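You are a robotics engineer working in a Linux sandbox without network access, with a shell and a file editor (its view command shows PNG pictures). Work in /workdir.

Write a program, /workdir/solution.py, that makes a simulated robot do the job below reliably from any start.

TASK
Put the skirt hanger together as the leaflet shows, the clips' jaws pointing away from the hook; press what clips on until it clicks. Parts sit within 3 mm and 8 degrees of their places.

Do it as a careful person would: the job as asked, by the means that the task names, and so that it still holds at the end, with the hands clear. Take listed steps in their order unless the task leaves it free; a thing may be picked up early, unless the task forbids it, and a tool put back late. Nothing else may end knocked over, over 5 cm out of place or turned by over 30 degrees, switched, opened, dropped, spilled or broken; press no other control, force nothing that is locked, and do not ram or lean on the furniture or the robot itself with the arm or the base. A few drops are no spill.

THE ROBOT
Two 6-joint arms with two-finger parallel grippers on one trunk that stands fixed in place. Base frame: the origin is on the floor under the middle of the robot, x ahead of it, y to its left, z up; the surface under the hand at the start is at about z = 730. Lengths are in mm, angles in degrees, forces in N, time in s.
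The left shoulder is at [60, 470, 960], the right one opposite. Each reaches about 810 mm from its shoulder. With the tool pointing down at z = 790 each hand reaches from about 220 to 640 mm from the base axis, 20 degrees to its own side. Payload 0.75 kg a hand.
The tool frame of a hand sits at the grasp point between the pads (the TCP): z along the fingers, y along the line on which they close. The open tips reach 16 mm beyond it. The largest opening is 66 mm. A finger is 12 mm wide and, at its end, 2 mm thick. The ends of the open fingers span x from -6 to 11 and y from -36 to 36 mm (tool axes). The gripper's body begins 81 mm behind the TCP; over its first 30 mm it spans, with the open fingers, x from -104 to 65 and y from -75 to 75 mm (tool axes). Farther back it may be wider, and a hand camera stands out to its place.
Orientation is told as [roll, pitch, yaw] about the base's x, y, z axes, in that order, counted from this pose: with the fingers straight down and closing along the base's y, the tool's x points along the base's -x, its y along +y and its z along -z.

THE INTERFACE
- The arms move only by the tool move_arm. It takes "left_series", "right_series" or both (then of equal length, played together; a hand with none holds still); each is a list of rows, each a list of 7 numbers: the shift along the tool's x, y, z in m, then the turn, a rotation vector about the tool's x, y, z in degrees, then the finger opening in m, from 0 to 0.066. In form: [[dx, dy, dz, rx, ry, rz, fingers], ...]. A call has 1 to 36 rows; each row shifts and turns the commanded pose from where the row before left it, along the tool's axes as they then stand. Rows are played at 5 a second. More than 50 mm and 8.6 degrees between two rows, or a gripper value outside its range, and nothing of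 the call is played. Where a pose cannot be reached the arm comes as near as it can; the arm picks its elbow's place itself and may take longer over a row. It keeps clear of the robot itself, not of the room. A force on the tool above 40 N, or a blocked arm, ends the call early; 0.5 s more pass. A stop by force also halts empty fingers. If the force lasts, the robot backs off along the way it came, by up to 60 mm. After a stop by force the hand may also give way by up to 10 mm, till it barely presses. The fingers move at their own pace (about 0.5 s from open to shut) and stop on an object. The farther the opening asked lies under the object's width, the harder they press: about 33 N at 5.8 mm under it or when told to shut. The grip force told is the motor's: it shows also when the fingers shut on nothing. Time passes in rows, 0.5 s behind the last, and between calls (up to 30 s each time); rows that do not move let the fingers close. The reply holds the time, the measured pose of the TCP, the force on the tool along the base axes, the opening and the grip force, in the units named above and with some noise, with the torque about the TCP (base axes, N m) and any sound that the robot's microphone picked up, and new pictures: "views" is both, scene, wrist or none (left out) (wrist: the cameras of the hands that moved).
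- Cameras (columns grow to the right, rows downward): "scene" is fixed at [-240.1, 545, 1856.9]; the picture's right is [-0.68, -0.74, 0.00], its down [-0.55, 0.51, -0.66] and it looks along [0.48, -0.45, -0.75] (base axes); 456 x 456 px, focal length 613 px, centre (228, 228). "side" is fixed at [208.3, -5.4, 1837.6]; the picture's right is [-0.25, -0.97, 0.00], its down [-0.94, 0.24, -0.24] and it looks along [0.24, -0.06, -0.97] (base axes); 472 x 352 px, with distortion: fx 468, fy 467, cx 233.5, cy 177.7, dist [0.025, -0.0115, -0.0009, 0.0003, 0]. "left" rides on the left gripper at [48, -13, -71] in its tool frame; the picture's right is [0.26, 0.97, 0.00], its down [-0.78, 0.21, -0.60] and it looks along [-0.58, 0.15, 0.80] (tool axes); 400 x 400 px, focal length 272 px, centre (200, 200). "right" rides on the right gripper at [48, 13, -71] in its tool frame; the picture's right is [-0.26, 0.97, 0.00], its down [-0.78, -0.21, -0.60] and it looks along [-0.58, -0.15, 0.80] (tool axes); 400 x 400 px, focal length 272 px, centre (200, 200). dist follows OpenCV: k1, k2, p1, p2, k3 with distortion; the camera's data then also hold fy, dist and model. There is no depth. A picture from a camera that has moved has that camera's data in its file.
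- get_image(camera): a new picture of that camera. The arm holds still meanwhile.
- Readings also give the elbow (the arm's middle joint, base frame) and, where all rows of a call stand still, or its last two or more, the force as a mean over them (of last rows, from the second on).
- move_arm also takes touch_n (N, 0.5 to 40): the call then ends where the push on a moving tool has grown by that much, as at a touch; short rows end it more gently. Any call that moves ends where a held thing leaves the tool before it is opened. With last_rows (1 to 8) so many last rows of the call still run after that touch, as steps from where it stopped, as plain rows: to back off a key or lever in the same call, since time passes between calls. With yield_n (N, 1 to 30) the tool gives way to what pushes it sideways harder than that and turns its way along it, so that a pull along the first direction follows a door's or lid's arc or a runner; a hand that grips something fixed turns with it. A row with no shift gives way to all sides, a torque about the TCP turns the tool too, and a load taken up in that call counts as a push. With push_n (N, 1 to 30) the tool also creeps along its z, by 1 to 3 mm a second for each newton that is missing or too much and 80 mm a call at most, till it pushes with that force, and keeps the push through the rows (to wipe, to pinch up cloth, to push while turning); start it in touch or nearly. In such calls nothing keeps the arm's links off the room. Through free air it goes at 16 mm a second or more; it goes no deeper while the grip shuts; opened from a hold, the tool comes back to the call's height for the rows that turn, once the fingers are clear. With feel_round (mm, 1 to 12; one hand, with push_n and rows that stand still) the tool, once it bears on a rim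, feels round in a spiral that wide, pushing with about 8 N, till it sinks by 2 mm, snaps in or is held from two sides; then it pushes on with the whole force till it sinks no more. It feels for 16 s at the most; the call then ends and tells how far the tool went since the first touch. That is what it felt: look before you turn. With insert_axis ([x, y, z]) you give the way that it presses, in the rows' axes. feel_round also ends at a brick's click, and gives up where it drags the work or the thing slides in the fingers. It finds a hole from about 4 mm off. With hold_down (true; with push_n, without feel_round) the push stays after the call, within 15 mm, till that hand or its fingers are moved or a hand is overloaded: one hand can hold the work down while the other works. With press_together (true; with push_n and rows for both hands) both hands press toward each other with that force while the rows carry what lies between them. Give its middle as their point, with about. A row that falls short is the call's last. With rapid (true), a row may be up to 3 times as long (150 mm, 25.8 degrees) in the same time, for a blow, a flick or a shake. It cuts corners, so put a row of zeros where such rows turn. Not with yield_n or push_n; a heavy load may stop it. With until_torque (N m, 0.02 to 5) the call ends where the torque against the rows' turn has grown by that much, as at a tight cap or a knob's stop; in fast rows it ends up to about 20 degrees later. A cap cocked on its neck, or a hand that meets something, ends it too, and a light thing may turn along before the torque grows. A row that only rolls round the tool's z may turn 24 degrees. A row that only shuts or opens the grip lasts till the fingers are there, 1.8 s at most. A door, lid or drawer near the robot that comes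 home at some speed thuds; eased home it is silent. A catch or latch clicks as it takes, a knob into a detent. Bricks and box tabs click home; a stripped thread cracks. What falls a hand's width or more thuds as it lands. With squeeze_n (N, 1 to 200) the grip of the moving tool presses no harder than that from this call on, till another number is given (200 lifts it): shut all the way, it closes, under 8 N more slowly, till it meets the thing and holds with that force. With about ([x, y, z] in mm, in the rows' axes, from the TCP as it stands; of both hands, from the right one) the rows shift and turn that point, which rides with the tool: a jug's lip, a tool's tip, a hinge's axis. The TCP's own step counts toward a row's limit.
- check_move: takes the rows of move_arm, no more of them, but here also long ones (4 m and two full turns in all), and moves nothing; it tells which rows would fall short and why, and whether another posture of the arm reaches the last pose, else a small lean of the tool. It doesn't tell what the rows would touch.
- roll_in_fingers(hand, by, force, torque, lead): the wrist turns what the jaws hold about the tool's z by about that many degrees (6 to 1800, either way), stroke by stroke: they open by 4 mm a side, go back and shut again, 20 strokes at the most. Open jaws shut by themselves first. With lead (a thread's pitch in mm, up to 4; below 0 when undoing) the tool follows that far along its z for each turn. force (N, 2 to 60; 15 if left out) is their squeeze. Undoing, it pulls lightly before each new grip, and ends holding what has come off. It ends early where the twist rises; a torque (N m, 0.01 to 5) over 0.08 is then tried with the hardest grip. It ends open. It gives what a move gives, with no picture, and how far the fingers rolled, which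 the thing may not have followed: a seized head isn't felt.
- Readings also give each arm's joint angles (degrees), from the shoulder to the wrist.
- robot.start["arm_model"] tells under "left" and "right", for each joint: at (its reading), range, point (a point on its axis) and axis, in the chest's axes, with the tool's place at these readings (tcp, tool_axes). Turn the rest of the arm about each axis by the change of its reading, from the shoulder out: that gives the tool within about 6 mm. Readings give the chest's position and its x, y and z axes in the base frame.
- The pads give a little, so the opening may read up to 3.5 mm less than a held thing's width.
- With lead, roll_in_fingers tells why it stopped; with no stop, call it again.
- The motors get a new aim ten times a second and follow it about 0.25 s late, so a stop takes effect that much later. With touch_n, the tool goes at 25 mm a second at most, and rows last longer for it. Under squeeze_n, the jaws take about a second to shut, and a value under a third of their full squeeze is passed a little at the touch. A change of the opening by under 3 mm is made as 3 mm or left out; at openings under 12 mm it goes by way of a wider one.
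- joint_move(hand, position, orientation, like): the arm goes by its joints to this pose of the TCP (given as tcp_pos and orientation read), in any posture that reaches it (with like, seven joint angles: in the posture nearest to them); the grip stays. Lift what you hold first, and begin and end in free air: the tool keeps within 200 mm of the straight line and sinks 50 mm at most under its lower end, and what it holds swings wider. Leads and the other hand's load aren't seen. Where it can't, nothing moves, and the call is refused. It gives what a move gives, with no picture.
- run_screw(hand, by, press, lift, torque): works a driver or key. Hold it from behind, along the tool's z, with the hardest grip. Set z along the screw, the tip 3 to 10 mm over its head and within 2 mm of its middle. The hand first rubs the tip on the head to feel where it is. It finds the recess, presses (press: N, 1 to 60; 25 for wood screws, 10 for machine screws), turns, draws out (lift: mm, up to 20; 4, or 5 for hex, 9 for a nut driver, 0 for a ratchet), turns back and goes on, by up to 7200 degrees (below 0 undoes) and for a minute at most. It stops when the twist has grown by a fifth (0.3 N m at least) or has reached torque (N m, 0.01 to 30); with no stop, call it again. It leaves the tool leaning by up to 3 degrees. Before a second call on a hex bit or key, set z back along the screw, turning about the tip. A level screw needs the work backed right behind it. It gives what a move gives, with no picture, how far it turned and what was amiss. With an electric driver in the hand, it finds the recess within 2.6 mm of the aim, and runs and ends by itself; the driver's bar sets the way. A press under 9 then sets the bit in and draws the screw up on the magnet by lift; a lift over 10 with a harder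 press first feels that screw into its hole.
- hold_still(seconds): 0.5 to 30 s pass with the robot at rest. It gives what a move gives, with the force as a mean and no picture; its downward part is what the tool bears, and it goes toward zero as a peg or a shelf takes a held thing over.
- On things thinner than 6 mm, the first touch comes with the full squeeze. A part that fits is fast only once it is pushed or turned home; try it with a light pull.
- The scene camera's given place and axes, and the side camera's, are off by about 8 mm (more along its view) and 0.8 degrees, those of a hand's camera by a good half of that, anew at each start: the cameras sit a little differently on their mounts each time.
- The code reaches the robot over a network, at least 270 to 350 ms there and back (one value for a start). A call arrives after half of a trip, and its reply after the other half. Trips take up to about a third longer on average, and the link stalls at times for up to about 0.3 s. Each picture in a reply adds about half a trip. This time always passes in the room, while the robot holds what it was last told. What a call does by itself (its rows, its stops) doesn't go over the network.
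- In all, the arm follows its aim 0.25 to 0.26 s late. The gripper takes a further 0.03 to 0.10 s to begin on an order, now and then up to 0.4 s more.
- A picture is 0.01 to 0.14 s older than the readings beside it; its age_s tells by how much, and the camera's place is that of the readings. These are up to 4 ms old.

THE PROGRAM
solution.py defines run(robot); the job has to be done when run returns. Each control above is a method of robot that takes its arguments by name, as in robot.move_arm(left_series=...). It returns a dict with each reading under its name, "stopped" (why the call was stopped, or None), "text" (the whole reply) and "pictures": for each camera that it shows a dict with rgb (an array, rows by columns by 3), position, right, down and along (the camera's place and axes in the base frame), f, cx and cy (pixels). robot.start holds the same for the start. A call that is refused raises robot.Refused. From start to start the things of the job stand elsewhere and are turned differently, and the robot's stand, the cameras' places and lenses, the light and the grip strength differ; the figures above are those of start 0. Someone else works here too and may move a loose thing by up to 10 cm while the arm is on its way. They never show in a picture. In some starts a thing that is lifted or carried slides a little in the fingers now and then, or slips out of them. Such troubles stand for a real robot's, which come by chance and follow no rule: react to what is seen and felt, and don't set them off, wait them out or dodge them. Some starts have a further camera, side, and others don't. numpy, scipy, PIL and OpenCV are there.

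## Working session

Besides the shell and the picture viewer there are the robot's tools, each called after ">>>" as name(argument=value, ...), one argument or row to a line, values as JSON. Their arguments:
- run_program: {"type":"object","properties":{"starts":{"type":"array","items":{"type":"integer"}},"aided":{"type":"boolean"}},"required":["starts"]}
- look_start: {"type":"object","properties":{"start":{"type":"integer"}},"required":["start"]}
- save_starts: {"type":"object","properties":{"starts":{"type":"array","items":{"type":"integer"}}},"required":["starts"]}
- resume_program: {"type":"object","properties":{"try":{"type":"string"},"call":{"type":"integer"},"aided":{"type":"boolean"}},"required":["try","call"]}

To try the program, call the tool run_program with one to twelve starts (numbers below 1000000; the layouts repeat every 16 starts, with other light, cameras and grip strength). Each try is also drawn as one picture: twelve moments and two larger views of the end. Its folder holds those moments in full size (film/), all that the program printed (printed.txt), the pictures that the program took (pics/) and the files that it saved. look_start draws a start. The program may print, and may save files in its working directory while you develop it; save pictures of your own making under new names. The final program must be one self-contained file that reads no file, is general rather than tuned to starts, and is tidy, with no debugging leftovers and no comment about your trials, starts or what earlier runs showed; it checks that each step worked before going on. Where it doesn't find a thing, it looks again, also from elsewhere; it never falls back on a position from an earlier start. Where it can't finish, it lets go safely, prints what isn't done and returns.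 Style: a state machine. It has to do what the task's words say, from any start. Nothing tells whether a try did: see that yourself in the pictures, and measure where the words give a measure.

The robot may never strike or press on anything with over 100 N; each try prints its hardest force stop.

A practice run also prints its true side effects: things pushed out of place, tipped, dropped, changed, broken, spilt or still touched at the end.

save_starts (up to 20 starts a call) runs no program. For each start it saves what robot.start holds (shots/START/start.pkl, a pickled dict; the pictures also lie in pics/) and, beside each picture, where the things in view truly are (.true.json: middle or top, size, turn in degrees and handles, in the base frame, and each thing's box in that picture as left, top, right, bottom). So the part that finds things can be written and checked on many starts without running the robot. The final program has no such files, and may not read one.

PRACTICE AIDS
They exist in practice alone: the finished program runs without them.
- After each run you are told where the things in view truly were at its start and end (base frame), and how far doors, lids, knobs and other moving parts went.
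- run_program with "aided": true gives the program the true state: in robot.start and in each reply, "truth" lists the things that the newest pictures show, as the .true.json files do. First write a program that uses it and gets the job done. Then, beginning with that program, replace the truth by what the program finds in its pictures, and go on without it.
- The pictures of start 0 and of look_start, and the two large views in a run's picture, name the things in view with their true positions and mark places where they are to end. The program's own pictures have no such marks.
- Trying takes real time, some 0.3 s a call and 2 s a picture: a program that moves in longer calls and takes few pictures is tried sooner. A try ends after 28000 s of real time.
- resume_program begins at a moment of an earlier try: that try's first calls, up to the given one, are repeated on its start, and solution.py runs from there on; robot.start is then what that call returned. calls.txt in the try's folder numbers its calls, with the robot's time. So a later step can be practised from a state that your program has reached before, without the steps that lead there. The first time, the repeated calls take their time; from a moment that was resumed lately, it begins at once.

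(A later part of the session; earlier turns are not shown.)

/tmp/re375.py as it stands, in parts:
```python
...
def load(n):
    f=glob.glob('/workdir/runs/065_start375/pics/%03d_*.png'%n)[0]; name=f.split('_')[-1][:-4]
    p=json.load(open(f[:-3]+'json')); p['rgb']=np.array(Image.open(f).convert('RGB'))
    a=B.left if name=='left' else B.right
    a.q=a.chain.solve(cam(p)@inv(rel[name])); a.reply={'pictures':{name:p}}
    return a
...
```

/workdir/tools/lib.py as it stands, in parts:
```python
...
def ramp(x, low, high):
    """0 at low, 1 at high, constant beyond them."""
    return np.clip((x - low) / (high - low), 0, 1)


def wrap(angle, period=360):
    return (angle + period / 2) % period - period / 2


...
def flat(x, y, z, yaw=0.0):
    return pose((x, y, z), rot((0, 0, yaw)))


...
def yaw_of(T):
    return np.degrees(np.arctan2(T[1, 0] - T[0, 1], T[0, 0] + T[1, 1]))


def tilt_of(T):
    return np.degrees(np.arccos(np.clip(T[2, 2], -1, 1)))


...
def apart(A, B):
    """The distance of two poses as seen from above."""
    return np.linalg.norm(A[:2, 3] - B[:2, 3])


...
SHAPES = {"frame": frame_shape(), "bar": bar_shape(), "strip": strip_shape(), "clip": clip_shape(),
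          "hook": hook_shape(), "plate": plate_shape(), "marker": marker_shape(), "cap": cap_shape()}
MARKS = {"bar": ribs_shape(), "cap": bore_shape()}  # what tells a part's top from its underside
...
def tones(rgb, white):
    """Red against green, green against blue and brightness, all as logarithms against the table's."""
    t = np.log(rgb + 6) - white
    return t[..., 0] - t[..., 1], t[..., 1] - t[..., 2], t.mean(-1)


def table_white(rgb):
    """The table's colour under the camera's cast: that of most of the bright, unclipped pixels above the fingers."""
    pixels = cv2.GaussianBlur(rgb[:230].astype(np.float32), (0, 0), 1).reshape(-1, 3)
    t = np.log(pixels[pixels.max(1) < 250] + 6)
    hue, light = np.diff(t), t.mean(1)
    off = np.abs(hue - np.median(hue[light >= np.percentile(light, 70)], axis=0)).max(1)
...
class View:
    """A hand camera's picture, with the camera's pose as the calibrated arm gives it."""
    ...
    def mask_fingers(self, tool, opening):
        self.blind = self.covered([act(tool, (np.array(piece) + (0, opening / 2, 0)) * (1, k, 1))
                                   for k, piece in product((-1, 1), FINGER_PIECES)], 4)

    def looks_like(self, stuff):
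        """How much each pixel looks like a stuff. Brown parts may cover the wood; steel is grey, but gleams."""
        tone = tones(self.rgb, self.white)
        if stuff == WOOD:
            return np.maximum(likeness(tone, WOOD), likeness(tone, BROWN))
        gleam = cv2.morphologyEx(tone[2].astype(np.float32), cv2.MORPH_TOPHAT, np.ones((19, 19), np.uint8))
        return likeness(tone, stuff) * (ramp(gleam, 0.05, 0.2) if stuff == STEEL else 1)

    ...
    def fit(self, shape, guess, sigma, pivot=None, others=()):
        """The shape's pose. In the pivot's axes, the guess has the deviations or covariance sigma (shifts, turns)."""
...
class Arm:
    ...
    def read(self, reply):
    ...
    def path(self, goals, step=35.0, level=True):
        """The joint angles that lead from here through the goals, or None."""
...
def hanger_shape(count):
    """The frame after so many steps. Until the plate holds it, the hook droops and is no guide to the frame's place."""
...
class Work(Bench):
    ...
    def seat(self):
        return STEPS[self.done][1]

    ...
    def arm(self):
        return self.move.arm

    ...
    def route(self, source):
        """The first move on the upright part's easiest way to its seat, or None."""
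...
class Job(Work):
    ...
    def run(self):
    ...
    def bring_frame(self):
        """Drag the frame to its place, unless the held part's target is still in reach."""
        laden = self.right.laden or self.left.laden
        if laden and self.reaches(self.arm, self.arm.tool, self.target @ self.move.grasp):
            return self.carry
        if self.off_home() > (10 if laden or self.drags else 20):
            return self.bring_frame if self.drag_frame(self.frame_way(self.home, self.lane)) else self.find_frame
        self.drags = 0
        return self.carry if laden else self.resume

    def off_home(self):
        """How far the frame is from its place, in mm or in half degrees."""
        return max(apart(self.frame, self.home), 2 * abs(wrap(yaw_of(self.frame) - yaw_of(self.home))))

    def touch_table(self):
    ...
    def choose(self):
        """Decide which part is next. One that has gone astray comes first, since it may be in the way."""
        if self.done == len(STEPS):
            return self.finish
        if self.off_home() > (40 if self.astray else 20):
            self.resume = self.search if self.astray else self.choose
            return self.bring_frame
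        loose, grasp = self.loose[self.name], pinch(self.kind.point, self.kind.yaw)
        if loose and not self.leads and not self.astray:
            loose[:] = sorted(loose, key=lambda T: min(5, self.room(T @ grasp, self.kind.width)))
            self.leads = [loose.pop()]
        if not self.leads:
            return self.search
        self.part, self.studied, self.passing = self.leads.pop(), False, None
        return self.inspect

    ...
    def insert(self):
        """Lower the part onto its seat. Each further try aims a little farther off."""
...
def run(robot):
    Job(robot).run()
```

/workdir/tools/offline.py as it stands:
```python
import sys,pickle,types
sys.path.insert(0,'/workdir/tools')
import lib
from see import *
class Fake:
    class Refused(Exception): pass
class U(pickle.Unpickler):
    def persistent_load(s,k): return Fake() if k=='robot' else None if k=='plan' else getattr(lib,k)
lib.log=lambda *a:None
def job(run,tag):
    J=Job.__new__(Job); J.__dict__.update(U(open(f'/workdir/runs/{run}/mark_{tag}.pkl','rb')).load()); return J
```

```bash
cd /workdir; awk '{n=substr($1,2)+0} n>=300 && n<=400' runs/071_start390/out.txt | cut -c1-230
```

```text
#300 see frame right 1093.19 0.7 [-0.46  1.27 -0.33  0.05  0.03 -0.01]
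#300 CHECK clip 0.69 [ 0.2  -0.93  2.73 -0.19  0.48  0.22] 
#300 MARK 9 t= 767.7 cpu 38
#300 STATE choose clip
#300 STATE inspect clip
#300 move right 22.92 (284.0 -444.0 735.0 y81.8 t0.0) (8.0 0.9 18.0 y0.0 t164.0) True
#301 inspect 0.87 186.45 (284.6 -443.7 737.7 y-95.3 t0.7) 
#301 level (285.1 -444.1 736.7 y-95.2 t0.0) 15.12 39 True
#301 move right 37.28 (285.1 -444.1 736.7 y-95.2 t0.0) (5.1 0.9 19.3 y180.0 t148.0) True
#302 inspect 0.68 209.7 (285.1 -446.1 735.8 y-95.0 t0.6) 
#302 STATE study clip
#307 study 3 0.83 152.59 (285.2 -446.0 736.8 y-95.4 t1.5) 
#307 STATE inspect clip
#307 STATE study clip
#312 study 3 0.82 156.02 (285.2 -446.0 737.2 y-95.7 t1.4) 
#312 STATE approach clip
#312 RESCUE ('right', 8, '(300.6 -447.9 755.3 y174.3 t179.0)', np.float64(23.6), '(85.9 148.0 0.0 y90.0 t0.0)', '(70.0 148.0 17.8 y-180.0 t179.0)')
#313 STATE pick clip
#316 at [ 0.1   0.01 -0.59 -0.28  0.1   0.28] [0.2 1.3 3.4] 38.72
#317 grip 23.0 [1.2 1.1 7.1]
#317 appears [1.78 0.16 1.52 0.1  2.03 1.48] 0.95
#317 STATE lift clip
#318 STATE carry clip
#319 held 0.93 165.76 [ 0.09 -0.06  0.18 -0.1   0.23  0.11] 23.0
#319 see frame right 52.5 0.59 [-4.1   1.4  -0.39 -0.03 -0.15 -1.65]
#319 STATE lay_down clip
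#324 laid [-1.21  0.36  2.51 -0.02  0.07  0.28]
#326 STATE choose clip
#326 STATE inspect clip
#326 STATE study clip
#329 study 3 0.89 160.38 (522.5 -175.0 731.6 y7.4 t1.9) 
#329 STATE inspect clip
#329 STATE study clip
#332 study 3 0.9 153.96 (522.6 -175.0 731.8 y7.5 t2.2) 
#332 STATE approach clip
#332 RESCUE ('right', 0, '(519.0 -174.7 749.7 y7.5 t179.6)', np.float64(47.0), '(85.9 148.0 0.0 y90.0 t0.0)', '(85.0 143.9 17.7 y-90.0 t177.9)')
#333 STATE pick clip
#336 at [ 1.38 -0.   -1.66  0.15  0.44  0.03] [-4.2 -2.3  2.4] 62.05
#337 grip 46.8 [-7.4 -4.3  3.2]
#337 appears [ 0.78 -0.06  0.22 -0.64  2.   -0.12] 0.88
#337 STATE lift clip
#338 STATE carry clip
#339 held 0.92 176.21 [ 0.26 -0.16  0.94  0.16  1.37  0.16] 46.8
#339 see frame right 737.6 0.69 [ 5.16 -1.87 -0.24  0.12 -0.02  1.55]
#339 STATE lay_down clip
#342 laid [ 1.22  0.41  2.26  0.1  -0.15  0.  ]
#344 STATE choose clip
#344 STATE inspect clip
#344 STATE study clip
#348 study 3 0.88 159.75 (523.7 -172.9 730.5 y7.5 t1.9) 
#348 STATE inspect clip
#348 STATE study clip
#351 study 3 0.86 164.04 (524.3 -173.3 732.1 y7.8 t2.3) 
#351 STATE approach clip
#351 RESCUE ('right', 0, '(520.8 -173.2 750.0 y7.8 t178.9)', np.float64(47.0), '(85.9 148.0 0.0 y90.0 t0.0)', '(85.0 143.9 17.7 y-90.0 t177.9)')
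#352 STATE pick clip
#362 at [ 2.09 -0.9  -1.33  0.22  0.23 -0.1 ] [-6.8 -4.4  2.3] 62.14
#363 grip 46.8 [-7.1 -5.   3.4]
#363 appears [ 1.23 -0.16  0.54 -0.33  3.14 -0.46] 0.87
#363 STATE lift clip
#364 STATE carry clip
#365 held 0.95 172.61 [ 0.08 -0.03  0.54 -0.16  0.47  0.07] 46.8
#365 see frame right 754.03 0.7 [ 0.41 -0.04 -0.02  0.    0.01  0.05]
#365 STATE lay_down clip
#368 laid [-0.23  0.23  2.64 -0.13 -0.03  0.08]
#370 STATE choose clip
#370 STATE inspect clip
#370 STATE study clip
#374 study 3 0.86 159.93 (523.6 -173.6 732.1 y9.0 t2.1) 
#374 STATE inspect clip
#374 STATE study clip
#377 study 3 0.89 155.99 (523.8 -175.5 731.7 y9.1 t2.3) 
#377 STATE approach clip
#377 RESCUE ('right', 1, '(520.2 -175.1 749.6 y9.1 t179.9)', np.float64(47.0), '(85.9 148.0 0.0 y90.0 t0.0)', '(85.0 143.8 17.7 y-90.0 t177.7)')
#378 STATE pick clip
#381 at [ 0.45  0.71 -0.98  0.11  0.22 -0.  ] [-5.3 -2.7  2.4] 62.01
#382 grip 46.8 [-7.2 -5.7  4. ]
#382 appears [ 0.98 -0.13  0.12 -0.19  1.98 -0.24] 0.86
#382 STATE lift clip
#383 STATE carry clip
#384 held 0.92 174.86 [ 0.3  -0.03  0.7   0.04  1.41  0.12] 46.8
#384 see frame right 740.96 0.68 [-0.26  0.14  0.2  -0.03  0.04 -0.02]
#384 STATE lay_down clip
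#387 laid [-0.63 -0.45  1.74 -0.04 -0.06  0.  ]
#389 STATE choose clip
#389 STATE inspect clip
#389 STATE study clip
#393 study 3 0.87 162.45 (523.6 -176.0 731.6 y8.1 t1.8) 
#393 STATE inspect clip
#393 STATE study clip
#396 study 3 0.88 158.93 (523.5 -175.8 731.8 y8.1 t2.2) 
#396 STATE approach clip
#396 RESCUE ('right', 5, '(524.6 -178.6 749.7 y98.1 t177.9)', np.float64(23.6), '(85.9 148.0 0.0 y90.0 t0.0)', '(88.7 148.0 17.9 y0.0 t179.5)')
#397 STATE pick clip
#400 at [-0.82 -1.17 -0.77  0.4  -0.29  0.27] [-0.8 -1.   1.2] 38.86
```

```bash
cd /workdir && awk '{n=substr($1,2)+0} n<=180' runs/071_start384/out.txt | grep -v '^#6[0-9] sight' | awk '!/ sight /|| seen[$1]++<1' | cut -c1-250 | head -170
```

```text
#0 STATE set_up bar
#6 search 0.78 [432. -54.] -89.9
#7 sight right 323.43 0.91 [ -2.87 -17.98  -3.34   2.4   -3.12  -0.64]
#9 sight right 458.27 0.8 [-3.81 -4.61 -7.38  0.33  1.53  0.9 ]
#10 sight right 296.8 0.88 [6.43 3.06 1.3  0.9  0.29 0.77]
#11 sight right 378.86 0.91 [ 1.23  2.96 -0.33  0.6  -0.01 -0.04]
#12 sight right 344.71 0.86 [-0.12  1.42  1.36  0.32  0.06  0.08]
#13 sight right 529.93 0.87 [ 0.01 -0.13  0.24 -0.05  0.02 -0.14]
#17 search 0.64 [410. -78.] -89.9
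#18 sight left 356.85 0.67 [-12.87   1.93  16.17   0.84  -3.25   1.15]
#19 sight left 377.23 0.81 [ 3.51  2.15 -1.77 -0.04 -0.54 -0.08]
#21 sight left 435.58 0.81 [1.65 1.17 2.36 0.18 0.02 0.46]
#22 sight left 285.91 0.8 [-0.13 -1.23  1.54 -0.34 -1.17 -0.29]
#24 sight left 383.76 0.57 [-0.15 -0.05  0.83  0.04  0.31  0.06]
#25 sight left 350.7 0.54 [-1.59 -1.81  1.41 -0.64  0.32 -0.57]
#26 sight left 293.17 0.75 [ 0.04 -0.44  0.52 -0.17  0.24 -0.21]
#27 sight left 399.01 0.78 [ 0.19 -1.31 -0.18 -0.3  -0.1  -0.18]
#30 see frame right 504.86 0.88 [-0.22 -0.14 -0.8   0.18 -0.54 -0.1 ]
#30 STATE map_table bar
#41 trays [-514. -262.] [ 22. 394.] 610.0
#41 bar [(0.4, '(442.0 270.0 743.0 y0.0 t0.0)'), (0.26, '(602.0 190.0 743.0 y106.2 t0.0)'), (0.23, '(236.0 152.0 743.0 y106.2 t0.0)')]
#41 strip [(0.88, '(440.0 314.0 743.0 y91.3 t0.0)'), (0.88, '(440.0 360.0 743.0 y91.3 t0.0)')]
#41 clip [(0.85, '(332.0 -466.0 735.0 y-87.3 t0.0)'), (0.84, '(412.0 -464.0 735.0 y-87.3 t0.0)'), (0.83, '(334.0 -390.0 735.0 y90.9 t0.0)'), (0.83, '(410.0 -388.0 735.0 y-96.4 t0.0)'), (0.81, '(332.0 -316.0 735.0 y100.0 t0.0)'), (0.75, '(408.0 -316.0
#41 hook [(0.82, '(532.0 -332.0 743.0 y-88.2 t0.0)')]
#41 plate [(0.84, '(470.0 -448.0 735.0 y88.9 t0.0)')]
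#41 marker [(0.85, '(522.0 -448.0 735.0 y90.0 t0.0)')]
#41 cap [(0.87, '(572.0 -418.0 735.0 y0.0 t0.0)'), (0.63, '(636.0 -474.0 735.0 y20.0 t0.0)')]
#41 STATE bring_frame bar
#41 drag right (135.0 9.8 17.2 y0.0 t180.0) 5 5
#43 see frame right 256.35 0.81 [ 0.47  0.26 -0.33  0.46 -0.16 -0.01]
#49 gripped 17.1 (9.2 135.0 16.3 y60.9 t179.9)
#50 dragged 17.1 [ 5.4  5.2 -4.2]
#53 see frame right 239.6 0.85 [ 0.11 -0.23 -0.32  0.47 -0.42  0.2 ]
#53 STATE bring_frame bar
#53 STATE touch_table bar
#55 see frame left 387.08 0.86 [-0.98 -1.17 -0.31 -0.07 -0.19 -0.3 ]
#57 sound left [327.89 -48.2  730.  ] 0.12 [-6.8 14.7  7.5]
#60 see frame right 363.21 0.84 [0.48 0.64 1.44 0.   0.13 0.22]
#62 sound right [ 330.17 -238.82  730.  ] 0.09 [-9.2 -9.3 19.6]
#65 sound right [ 399.59 -183.09  730.  ] -0.05 [-6.  -6.2 14.7]
#66 error [-0.06  0.52 -0.55 -1.18  3.35 -0.22 -1.08  1.54  0.64  0.17  0.    0.  ] [-0.59  0.15 -0.73  3.67  2.02 -1.98  1.29 -1.49 -0.58 -0.22 -0.1  -0.04]
#66 MARK ready t= 253.0 cpu 21
#66 STATE choose bar
#66 STATE inspect bar
#66 move left 22.29 (442.0 270.0 743.0 y180.0 t0.0) (-5.1 0.0 13.8 y0.0 t148.0) False
#68 inspect 0.86 166.02 (439.2 270.7 741.9 y-179.6 t0.2) 
#68 level (439.5 270.8 742.2 y-179.5 t0.0) 17.7 30 True
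#68 STATE pick bar
#73 at [-0.05 -0.7  -0.2  -0.03 -0.04  0.02] [-6.9  2.9  3.6] 26.8
#74 grip 11.0 [-7.8  3.4  3.6]
#74 appears [ 2.72  0.28 -1.02 -0.18  0.67 -0.38] 0.94
#74 STATE lift bar
#75 STATE carry bar
#76 held 0.77 93.23 [ 0.27  0.15 -0.01 -0.19  0.32 -0.18] 11.0
#76 see frame left 257.17 0.86 [ 0.78 -0.13 -1.   -0.02 -0.07  0.09]
#76 STATE lay_down bar
#79 laid [ 0.92 -0.27  0.98  0.22 -0.36  0.03]
#81 STATE choose bar
#81 STATE inspect bar
#81 move right 1.62 (315.1 -144.8 737.5 y90.7 t0.0) (3.8 0.0 14.2 y0.0 t180.0) True
#83 inspect 0.92 297.15 (316.1 -143.0 737.7 y90.6 t0.3) 
#83 level (316.1 -143.1 737.8 y90.6 t0.0) 93.1 0 False
#83 STATE pick bar
#88 at [-0.82 -0.16 -1.87  0.03 -0.37  0.44] [-1.7 -3.3  2. ] 26.8
#89 grip 11.0 [-1.1 -2.6  1.9]
#89 appears [-0.01 -0.22  1.06 -0.05  0.08 -0.36] 1.0
#89 STATE lift bar
#90 STATE carry bar
#91 held 0.96 74.89 [ 0.09 -0.04  0.12  0.05 -0.5   0.11] 11.0
#91 see frame right 359.06 0.87 [-0.03  0.79  0.84  0.03  0.1  -0.19]
#91 see frame right 356.5 0.83 [-0.16  0.22 -0.69  0.05  0.07 -0.03]
#91 STATE insert bar
#93 hover [ 0.09 -0.04 17.29  0.05  0.07 -0.28] 
#94 probe [-0.66  1.07  5.87  0.21  0.3  -0.14] [-0.3 -1.8  2.2]
#95 down [-0.62  0.8   0.32  0.08  0.21  0.22] [-4.2 -3.   7.4]
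#95 STATE press bar
#96 press [-0.42  0.54  0.2  -0.02  0.11  0.21] [-3.2 -4.1 12.7]
#97 IN bar 0
#99 STATE check bar
#100 see frame right 552.06 0.89 [ 0.97 -0.44  0.39  0.07 -0.08 -0.31]
#100 CHECK bar 0.93 [ 0.4  -0.1   0.05  0.12 -0.41  0.21] 
#100 MARK 1 t= 337.0 cpu 23
#100 STATE choose bar
#100 STATE search bar
#105 found [(0.55, '(422.0 -296.0 738.0 y2.5 t0.0)'), (0.23, '(232.0 -346.0 738.0 y74.1 t0.0)'), (0.21, '(222.0 -320.0 738.0 y9.9 t0.0)')]
#105 STATE choose bar
#105 STATE inspect bar
#105 move right 63.44 (422.0 -296.0 738.0 y2.5 t0.0) (3.8 0.0 14.2 y0.0 t180.0) True
#106 inspect 0.36 299.83 (421.7 -294.6 743.2 y-168.3 t180.0) 
#106 STATE study bar
#109 study 3 0.48 210.84 (434.9 -298.5 745.1 y45.8 t179.7) 
#109 STATE choose bar
#109 STATE search bar
#115 found [(0.27, '(610.0 184.0 738.0 y101.2 t0.0)'), (0.26, '(442.0 228.0 738.0 y0.0 t0.0)'), (0.23, '(234.0 164.0 738.0 y106.2 t0.0)')]
#115 STATE choose bar
#115 STATE search bar
#121 found [(0.35, '(382.0 -292.0 738.0 y2.5 t0.0)'), (0.27, '(612.0 -444.0 738.0 y93.8 t0.0)'), (0.23, '(232.0 -74.0 738.0 y74.1 t0.0)')]
#121 STATE choose bar
#121 STATE search bar
#126 found [(0.55, '(412.0 -296.0 738.0 y2.5 t0.0)'), (0.23, '(234.0 -338.0 738.0 y74.1 t0.0)'), (0.21, '(222.0 -322.0 738.0 y12.3 t0.0)')]
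#126 STATE choose bar
#126 STATE inspect bar
#126 move right 59.5 (412.0 -296.0 738.0 y2.5 t0.0) (3.8 0.0 14.2 y0.0 t180.0) True
#127 inspect 0.37 263.17 (425.6 -295.7 737.1 y161.9 t179.9) 
#127 STATE study bar
#130 study 3 0.49 205.96 (431.0 -292.5 737.4 y-32.9 t179.2) 
#130 STATE choose bar
#130 STATE search bar
#133 found [(0.37, '(402.0 -296.0 738.0 y2.5 t0.0)'), (0.25, '(242.0 -124.0 738.0 y125.9 t0.0)'), (0.24, '(604.0 -374.0 738.0 y175.3 t0.0)')]
#133 STATE choose bar
#133 STATE inspect bar
#133 move right 47.54 (402.0 -296.0 738.0 y-177.5 t0.0) (3.8 0.0 14.2 y0.0 t180.0) True
#134 inspect 0.45 287.92 (439.3 -295.2 743.2 y23.2 t179.9) 
#134 STATE study bar
#138 study 3 0.48 200.85 (413.0 -294.4 736.9 y-6.7 t177.6) 
#138 STATE choose bar
#138 STATE search bar
#144 found [(0.29, '(610.0 184.0 738.0 y101.2 t0.0)'), (0.23, '(240.0 140.0 738.0 y106.2 t0.0)'), (0.2, '(432.0 -32.0 738.0 y111.1 t0.0)')]
#144 STATE choose bar
#144 STATE inspect bar
#144 STATE study bar
#147 study 3 0.3 243.81 (616.8 174.1 751.7 y-42.1 t179.5) 
#147 STATE choose bar
#147 STATE search bar
#153 found [(0.33, '(382.0 -292.0 738.0 y2.5 t0.0)'), (0.29, '(614.0 -460.0 738.0 y93.8 t0.0)'), (0.23, '(228.0 -86.0 738.0 y74.1 t0.0)')]
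#153 STATE choose bar
#153 STATE inspect bar
#153 move right 38.67 (382.0 -292.0 738.0 y2.5 t0.0) (3.8 0.0 14.2 y0.0 t180.0) True
#154 inspect 0.3 271.75 (402.9 -295.1 743.5 y-161.1 t179.9) 
#154 STATE study bar
#157 study 3 0.43 204.37 (381.6 -298.4 737.2 y62.4 t179.7) 
#157 STATE choose bar
#157 STATE inspect bar
#157 move right 17.63 (614.0 -460.0 738.0 y93.8 t0.0) (5.9 0.0 13.5 y0.0 t172.0) True
#158 inspect 0.26 270.02 (612.9 -431.1 737.0 y97.3 t180.0) 
#158 STATE study bar
#161 study 3 0.37 224.68 (610.0 -394.7 742.7 y-63.7 t179.9) 
#161 STATE choose bar
#161 STATE search bar
#166 found [(0.56, '(418.0 -296.0 738.0 y2.5 t0.0)'), (0.23, '(234.0 -342.0 738.0 y74.1 t0.0)'), (0.21, '(222.0 -320.0 738.0 y9.9 t0.0)')]
#166 STATE choose bar
#166 STATE inspect bar
#166 move right 62.76 (418.0 -296.0 738.0 y2.5 t0.0) (3.8 0.0 14.2 y0.0 t180.0) True
#167 inspect 0.35 300.88 (417.9 -294.1 744.4 y-135.2 t179.9) 
#167 STATE study bar
#170 study 3 0.6 240.03 (419.4 -299.9 748.7 y1.4 t122.6) 
#170 STATE approach bar
#170 RESCUE ('right', 47, '(440.1 -290.0 757.4 y3.1 t147.4)', np.float64(5.4), '(-0.1 -50.7 15.8 y-180.0 t54.8)', '(-21.4 -46.6 27.2 y-178.3 t144.8)')
#171 STATE pick bar
#174 at [ 1.    0.18 -0.75  0.11 -0.15  0.14] [0.9 1.5 3.5] 18.38
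#175 grip 0.0 [1.7 1.5 2. ]
#175 WIDTH 0.0
#175 STATE recover bar
#177 STATE search bar
```

```bash
cd /workdir && cat > /tmp/w384.py <<'EOF'
import sys; sys.path.insert(0,'/workdir/tools')
from offline import *
calls,DATA,V,F=load('071_start384')
st=calls[0][2]['pictures']
for n in('left','right'): print(n,np.exp(lib.table_white(st[n]['rgb']))-6)
vs=[v for v in V if v['arm']=='left' and v['n']<=41]
ims=[st['left']['rgb'],st['right']['rgb']]+[v['picture']['rgb'] for v in vs[:3]+[v for v in vs if v['n']>33]]
for im in ims: print((np.exp(lib.table_white(im))-6).round())
w=lib.table_white(st['left']['rgb'])
row2=[np.dstack([lib.View({'rgb':im,'f':272,'cx':200,'cy':200},np.eye(4),w).looks_like(s)*255 for s in(lib.WOOD,lib.GREEN,lib.STEEL)]).astype(np.uint8) for im in ims]
def grid(I): 
    I=[cv2.resize(i,(340,340)) for i in I]; I+=[0*I[0]]*(-len(I)%5); return np.vstack([np.hstack(I[k:k+5]) for k in range(0,len(I),5)])
cv2.imwrite('/workdir/v/m.png',np.vstack([grid(ims),grid(row2)])[...,::-1])
EOF
python3 /tmp/w384.py
cat > /tmp/r390.py <<'EOF'
import sys; sys.path.insert(0,'/workdir/tools')
from offline import *
J=job('071_start390','9'); J.hanger=lib.hanger_shape(J.done)
print(J.frame[:2,3],yaw_of(J.frame),J.home[:2,3],J.off_home(),J.right.error)
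def show(m): return m and (m.arm.name,round(m.cost),round(180-tilt_of(m.grasp)))
F0=J.frame
for done in(8,9,10):
  J.done=done
  for name,F in(('actual',F0),('end',flat(358,-109,730,-82)),('home',J.home),('home+10',flat(10,0,0)@J.home),('home+20',flat(20,0,0)@J.home)):
    J.frame=F
    print(done,name,(F@J.seat)[:2,3].round(),'aside',show(J.route(F@J.stage)),'tray',show(J.route(flat(285,-445,735,-95))),show(J.route(flat(285,-520,735,-88))))
EOF
python3 /tmp/r390.py
```

```text
left [238.1  160.59 120.04]
right [200.73 181.88 159.45]
[238. 161. 120.]
[201. 182. 159.]
[208. 140. 104.]
[211. 141. 105.]
[226. 152. 113.]
[219. 147. 109.]
[190. 123.  88.]
[221. 149. 111.]
[191. 125.  89.]
[216. 143. 102.]
[ 366.14 -108.8 ] -81.90209889971757 [ 370. -110.] 16.195802200564856 [ 0.48  0.7  -0.87 -3.69  1.63 -2.15  1.56  3.76  0.4  -0.    0.19 -0.05]
8 actual [ 343. -188.] aside ('right', 4, 0) tray ('right', 22, 8) ('right', 78, 0)
8 end [ 334. -188.] aside ('right', 3, 0) tray ('right', 22, 8) ('right', 78, 0)
8 home [ 336. -185.] aside ('right', 3, 0) tray ('right', 21, 8) ('right', 78, 0)
8 home+10 [ 346. -185.] aside ('right', 4, 0) tray ('right', 21, 8) ('right', 78, 0)
8 home+20 [ 356. -185.] aside ('right', 4, 0) tray ('right', 21, 8) ('right', 78, 0)
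9 actual [262. -48.] aside None tray ('right', 74, 32) ('right', 87, 24)
9 end [254. -48.] aside None tray None None
9 home [276. -35.] aside ('right', 3, 0) tray ('right', 21, 8) ('right', 79, 0)
9 home+10 [286. -35.] aside ('right', 3, 0) tray ('right', 21, 8) ('right', 79, 0)
9 home+20 [296. -35.] aside ('right', 3, 0) tray ('right', 21, 8) ('right', 79, 0)
10 actual [ 283. -196.] aside ('right', 4, 0) tray ('right', 21, 8) ('right', 78, 0)
10 end [ 275. -196.] aside ('right', 3, 0) tray ('right', 21, 8) ('right', 78, 0)
10 home [ 276. -185.] aside ('right', 4, 0) tray ('right', 21, 8) ('right', 79, 0)
10 home+10 [ 286. -185.] aside ('right', 4, 0) tray ('right', 21, 8) ('right', 79, 0)
10 home+20 [ 296. -185.] aside ('right', 4, 0) tray ('right', 21, 8) ('right', 79, 0)
```

View /workdir/v/m.png

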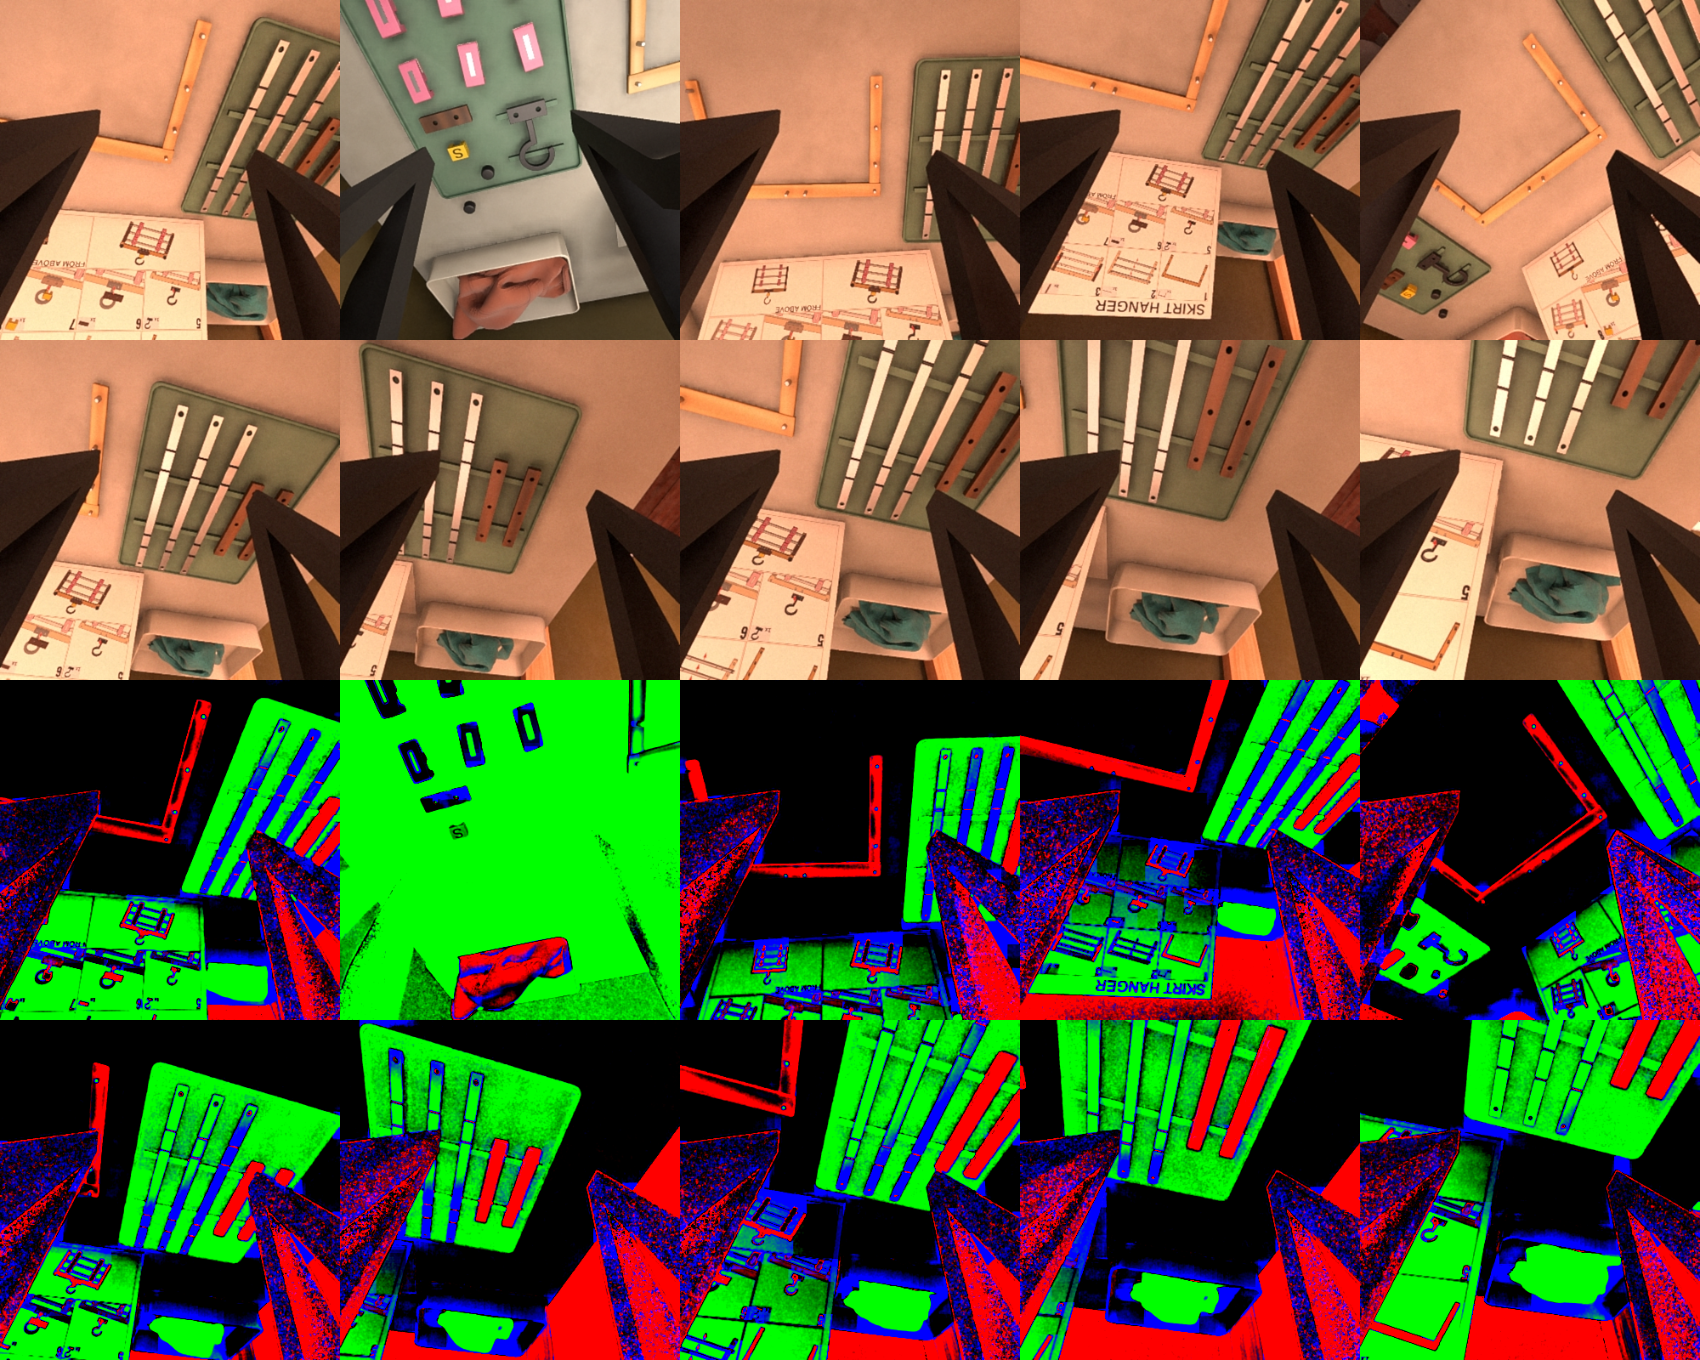

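```bash
cd /workdir && python3 - <<'EOF'
def rep(f,a,b):
    s=open(f).read(); assert s.count(a)==1,(f,a); open(f,'w').write(s.replace(a,b))
rep('src/d_vision.py','''    """Red against green, green against blue and brightness, all as logarithms against the table's."""
    t = np.log(rgb + 6) - white
    return t[..., 0] - t[..., 1], t[..., 1] - t[..., 2], t.mean(-1)
''','''    """Red against green, green against blue and brightness, all as logarithms against the table's.

    A clipped channel is taken to be at least as bright as the others, and clipped red to go on with a warm hue.
    """
    t, clipped = np.log(rgb + 6) - white, ramp(rgb, 242, 251)
    light = t.mean(-1)
    t = t + clipped * (t.max(-1, keepdims=True) - t)
    a, b = t[..., 0] - t[..., 1], t[..., 1] - t[..., 2]
    return a + clipped[..., 0] * np.maximum(0, 0.5 * b - a), b, light
''')
f='src/h_job.py'
rep(f,"        if self.off_home() > (10 if laden or self.drags else 20):","        if self.is_off_home(10 if laden or self.drags else 20):")
rep(f,"        if self.off_home() > (40 if self.astray else 20):","        if self.is_off_home(40 if self.astray else 20):")
rep(f,'''    def off_home(self):
        """How far the frame is from its place, in mm or in half degrees."""
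        return max(apart(self.frame, self.home), 2 * abs(wrap(yaw_of(self.frame) - yaw_of(self.home))))
''','''    def is_off_home(self, slack):
        """Tells whether the frame is off by more than so many mm or half degrees, or too far to reach the next seat."""
        off = max(apart(self.frame, self.home), 2 * abs(wrap(yaw_of(self.frame) - yaw_of(self.home))))
        return off > slack or off > 6 and not self.route(self.frame @ self.stage)
''')
EOF
cat src/*.py > tools/lib.py; python3 /tmp/w384.py >/dev/null
cat > /tmp/rall.py <<'EOF'
import os; os.environ['OMP_NUM_THREADS']=os.environ['OPENBLAS_NUM_THREADS']='1'
import sys; sys.path.insert(0,'/workdir/tools')
from offline import *
import glob,multiprocessing,time
def one(run):
    J=job(run,'ready'); out=[]; t=time.process_time(); none=[]
    for done in range(16):
        J.done=done; J.hanger=lib.hanger_shape(done); J.frame=J.home
        if not J.route(J.frame@J.stage): none.append(done)
    t=time.process_time()-t
    for done in(9,10):
        J.done=done
        for dx in range(-24,21,4):
            J.frame=flat(dx,0,0)@J.home
            m=J.route(J.frame@J.stage)
            if m: out.append((dx,round(m.cost))); break
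    return run[9:],J.home[:2,3].round().tolist(),none,out,round(t,1)
if __name__=='__main__':
    runs=[d.split('/')[-1] for d in sorted(glob.glob('/workdir/runs/071_*')+glob.glob('/workdir/runs/063_*'))]
    with multiprocessing.Pool(2) as p:
        for r in p.map(one,runs,1): print(r)
EOF
timeout 200 python3 /tmp/rall.py
```

```text
('358', [370.0, -110.0], [], [(-8, 12), (-8, 12)], 2.5)
('359', [370.0, -95.0], [], [(-8, 4), (-12, 11)], 2.5)
('360', [370.0, -118.0], [], [(-16, 3), (-12, 4)], 2.5)
('361', [370.0, -97.0], [], [(-4, 4), (-4, 3)], 2.6)
('362', [370.0, -105.0], [], [(-8, 4), (-8, 3)], 2.4)
('363', [370.0, -91.0], [], [(-12, 40), (-8, 11)], 2.5)
('364', [370.0, -101.0], [], [(-4, 3), (-8, 4)], 2.4)
('365', [370.0, -99.0], [], [(-4, 4), (-4, 3)], 2.5)
('366', [370.0, -110.0], [], [(-8, 3), (-4, 4)], 2.5)
('367', [370.0, -99.0], [], [(-4, 4), (-4, 3)], 2.5)
('368', [370.0, -89.0], [], [(-8, 3), (-8, 4)], 2.5)
('369', [370.0, -95.0], [], [(-8, 3), (-8, 4)], 2.6)
('375', [370.0, -101.0], [], [(-8, 11), (-12, 41)], 2.4)
('382', [370.0, -110.0], [], [(-8, 3), (-8, 4)], 2.5)
('383', [370.0, -101.0], [], [(-4, 4), (-4, 3)], 2.5)
('384', [370.0, -146.0], [], [(-8, 3), (-8, 11)], 2.5)
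('385', [370.0, -97.0], [], [(-8, 3), (-8, 4)], 2.6)
('386', [370.0, -103.0], [], [(0, 3), (-4, 4)], 2.6)
('387', [370.0, -99.0], [], [(-4, 4), (-8, 12)], 2.5)
('388', [370.0, -105.0], [], [(-4, 4), (-8, 37)], 2.5)
('389', [370.0, -95.0], [], [(-12, 3), (-12, 19)], 2.4)
('390', [370.0, -110.0], [], [(-8, 26), (-8, 34)], 2.7)
('391', [370.0, -103.0], [], [(-8, 11), (-12, 11)], 2.5)
('392', [370.0, -126.0], [], [(-16, 3), (-16, 28)], 2.5)
```

View /workdir/v/m.png

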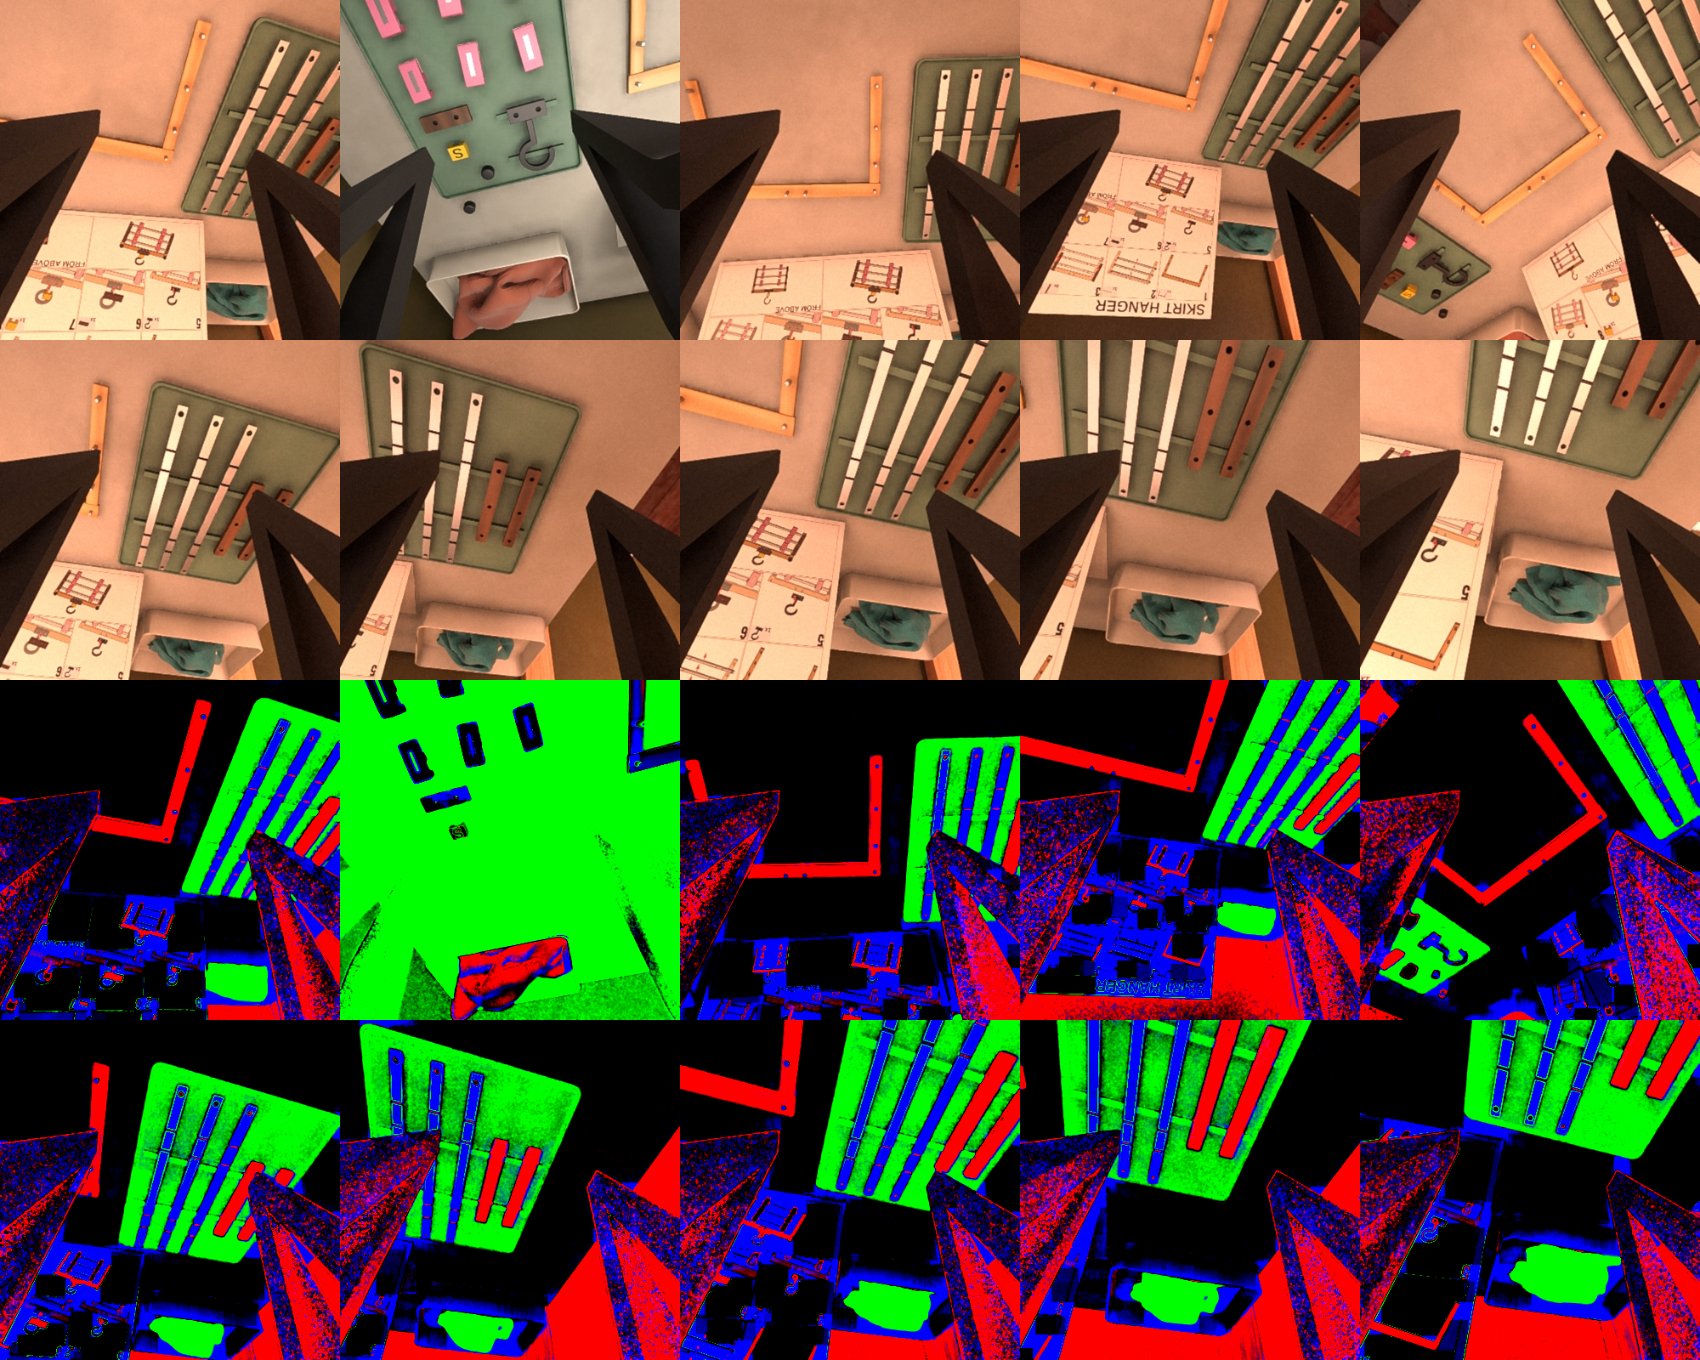

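```bash
cd /workdir && cat > /tmp/rall2.py <<'EOF'
import os; os.environ['OMP_NUM_THREADS']=os.environ['OPENBLAS_NUM_THREADS']='1'
import sys; sys.path.insert(0,'/workdir/tools')
from offline import *
import glob,multiprocessing,time
def one(run):
    J=job(run,'ready'); out=[]
    for dx in(0,8,18,28):
        row=[]; worst=0
        for done in range(16):
            J.done=done; J.hanger=lib.hanger_shape(done); J.frame=flat(dx,0,0)@J.home
            m=J.route(J.frame@J.stage); L=J.loose[J.name]
            n=J.route(L[done%len(L)]) if L else None
            if not m: row.append('S%d'%done)
            if not n: row.append('T%d'%done)
            worst+=(m.cost if m else 0)+(n.cost if n else 0)
        out.append((dx,round(worst),*row))
    return run[9:],round(J.right.leaflet[0]),out
if __name__=='__main__':
    runs=[d.split('/')[-1] for d in sorted(glob.glob('/workdir/runs/071_*'))]+['063_start360','063_start361','063_start363','063_start364']
    with multiprocessing.Pool(2) as p:
        for r in p.imap(one,runs,1): print(r,flush=True)
EOF
timeout 240 python3 /tmp/rall2.py
cat > /tmp/fitcmp.py <<'EOF'
import os; os.environ['OMP_NUM_THREADS']=os.environ['OPENBLAS_NUM_THREADS']='1'
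import sys; sys.path.insert(0,'/workdir/tools')
from offline import *
import glob,multiprocessing,collections
cv2.setNumThreads(1)
def shape(n): return lib.hanger_shape(int(n[6:])) if n.startswith('hanger') else lib.MARKS[n[4:]] if n.startswith('mark') and n!='marker' else SHAPES[n]
def old(rgb,white):
    t=np.log(rgb+6)-white; return t[...,0]-t[...,1],t[...,1]-t[...,2],t.mean(-1)
new=lib.tones
def one(run):
    calls,DATA,V,F=load(run); out=[]
    F=[f for f in F if f['share']>0.5 and f['seen']>30 and V[f['view']]['n']>70]
    F=sorted(F,key=lambda f:-(V[f['view']]['picture']['rgb']>245).any(-1).mean()*np.random.default_rng(f['view']).random())
    count=collections.Counter()
    for f in F:
        k=f['shape'].rstrip('0123456789'); count[k]+=1
        if count[k]>3: continue
        v=V[f['view']]; W=lib.View(v['picture'],v['camera'],v['white']); W.mask_fingers(v['tool'],v['width']); R=[]
        for lib.tones in(old,new): R.append(W.fit(shape(f['shape']),f['guess'],f['sigma'],f['pivot'],[(shape(n),T) for n,T in f['others']]))
        out.append((k,R[1].share-R[0].share,np.linalg.norm((R[1].pose-R[0].pose)[:2,3]),run))
    return out
if __name__=='__main__':
    runs=[d.split('/')[-1] for d in sorted(glob.glob('/workdir/runs/071_*')+glob.glob('/workdir/runs/064_*'))]
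    with multiprocessing.Pool(2) as p: R=sum(p.map(one,runs,1),[])
    for k in sorted({r[0] for r in R}):
        A=np.array([r[1:3] for r in R if r[0]==k]); print(k,len(A),'dshare mean %.3f min %.2f max %.2f'%(A[:,0].mean(),A[:,0].min(),A[:,0].max()),'shift p90 %.2f max %.2f'%(np.percentile(A[:,1],90),A[:,1].max()))
    print([r for r in R if r[1]<-0.05])
EOF
timeout 240 python3 /tmp/fitcmp.py
```

```text
('375', 615, [(0, 273), (8, 281), (18, 300), (28, 332)])
('382', 629, [(0, 272), (8, 273), (18, 283), (28, 303)])
('383', 625, [(0, 273), (8, 283), (18, 307), (28, 342)])
('384', 625, [(0, 269), (8, 270), (18, 276), (28, 289)])
('385', 625, [(0, 277), (8, 292), (18, 317), (28, 354)])
('386', 621, [(0, 270), (8, 281), (18, 303), (28, 337)])
('387', 623, [(0, 273), (8, 286), (18, 311), (28, 346)])
('388', 635, [(0, 270), (8, 278), (18, 296), (28, 329)])
('389', 625, [(0, 283), (8, 303), (18, 334), (28, 390)])
('390', 571, [(0, 286), (8, 297), (18, 295, 'S11', 'S13'), (28, 309, 'S11', 'S13')])
('391', 615, [(0, 274), (8, 280), (18, 297), (28, 328)])
('392', 573, [(0, 272), (8, 284), (18, 289, 'S11', 'S13'), (28, 299, 'S11', 'S13')])
('360', 583, [(0, 266), (8, 273), (18, 283), (28, 290, 'S11', 'S13')])
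('361', 627, [(0, 279), (8, 296), (18, 323), (28, 372)])
('363', 627, [(0, 291), (8, 314), (18, 342), (28, 402)])
('364', 617, [(0, 275), (8, 285), (18, 309), (28, 344)])
bar 72 dshare mean -0.003 min -0.16 max 0.07 shift p90 0.05 max 24.84
cap 69 dshare mean 0.000 min 0.00 max 0.00 shift p90 0.00 max 0.00
clip 72 dshare mean -0.001 min -0.08 max 0.01 shift p90 0.01 max 3.48
frame 72 dshare mean 0.001 min -0.01 max 0.01 shift p90 0.02 max 1.70
hanger 72 dshare mean 0.001 min -0.01 max 0.07 shift p90 0.02 max 0.06
hook 69 dshare mean 0.000 min 0.00 max 0.00 shift p90 0.00 max 0.00
markbar 72 dshare mean 0.000 min 0.00 max 0.00 shift p90 0.00 max 0.00
marker 69 dshare mean 0.000 min 0.00 max 0.00 shift p90 0.00 max 0.00
plate 69 dshare mean 0.000 min 0.00 max 0.01 shift p90 0.00 max 0.34
strip 72 dshare mean -0.000 min -0.00 max 0.00 shift p90 0.00 max 0.05
[('clip', np.float64(-0.07516637808392646), np.float64(3.48236494190872), '064_start777770'), ('bar', np.float64(-0.16001651532551614), np.float64(24.844055440194822), '071_start384'), ('bar', np.float64(-0.05401313069000746), np.float64(2.919895405198094), '071_start391')]
```

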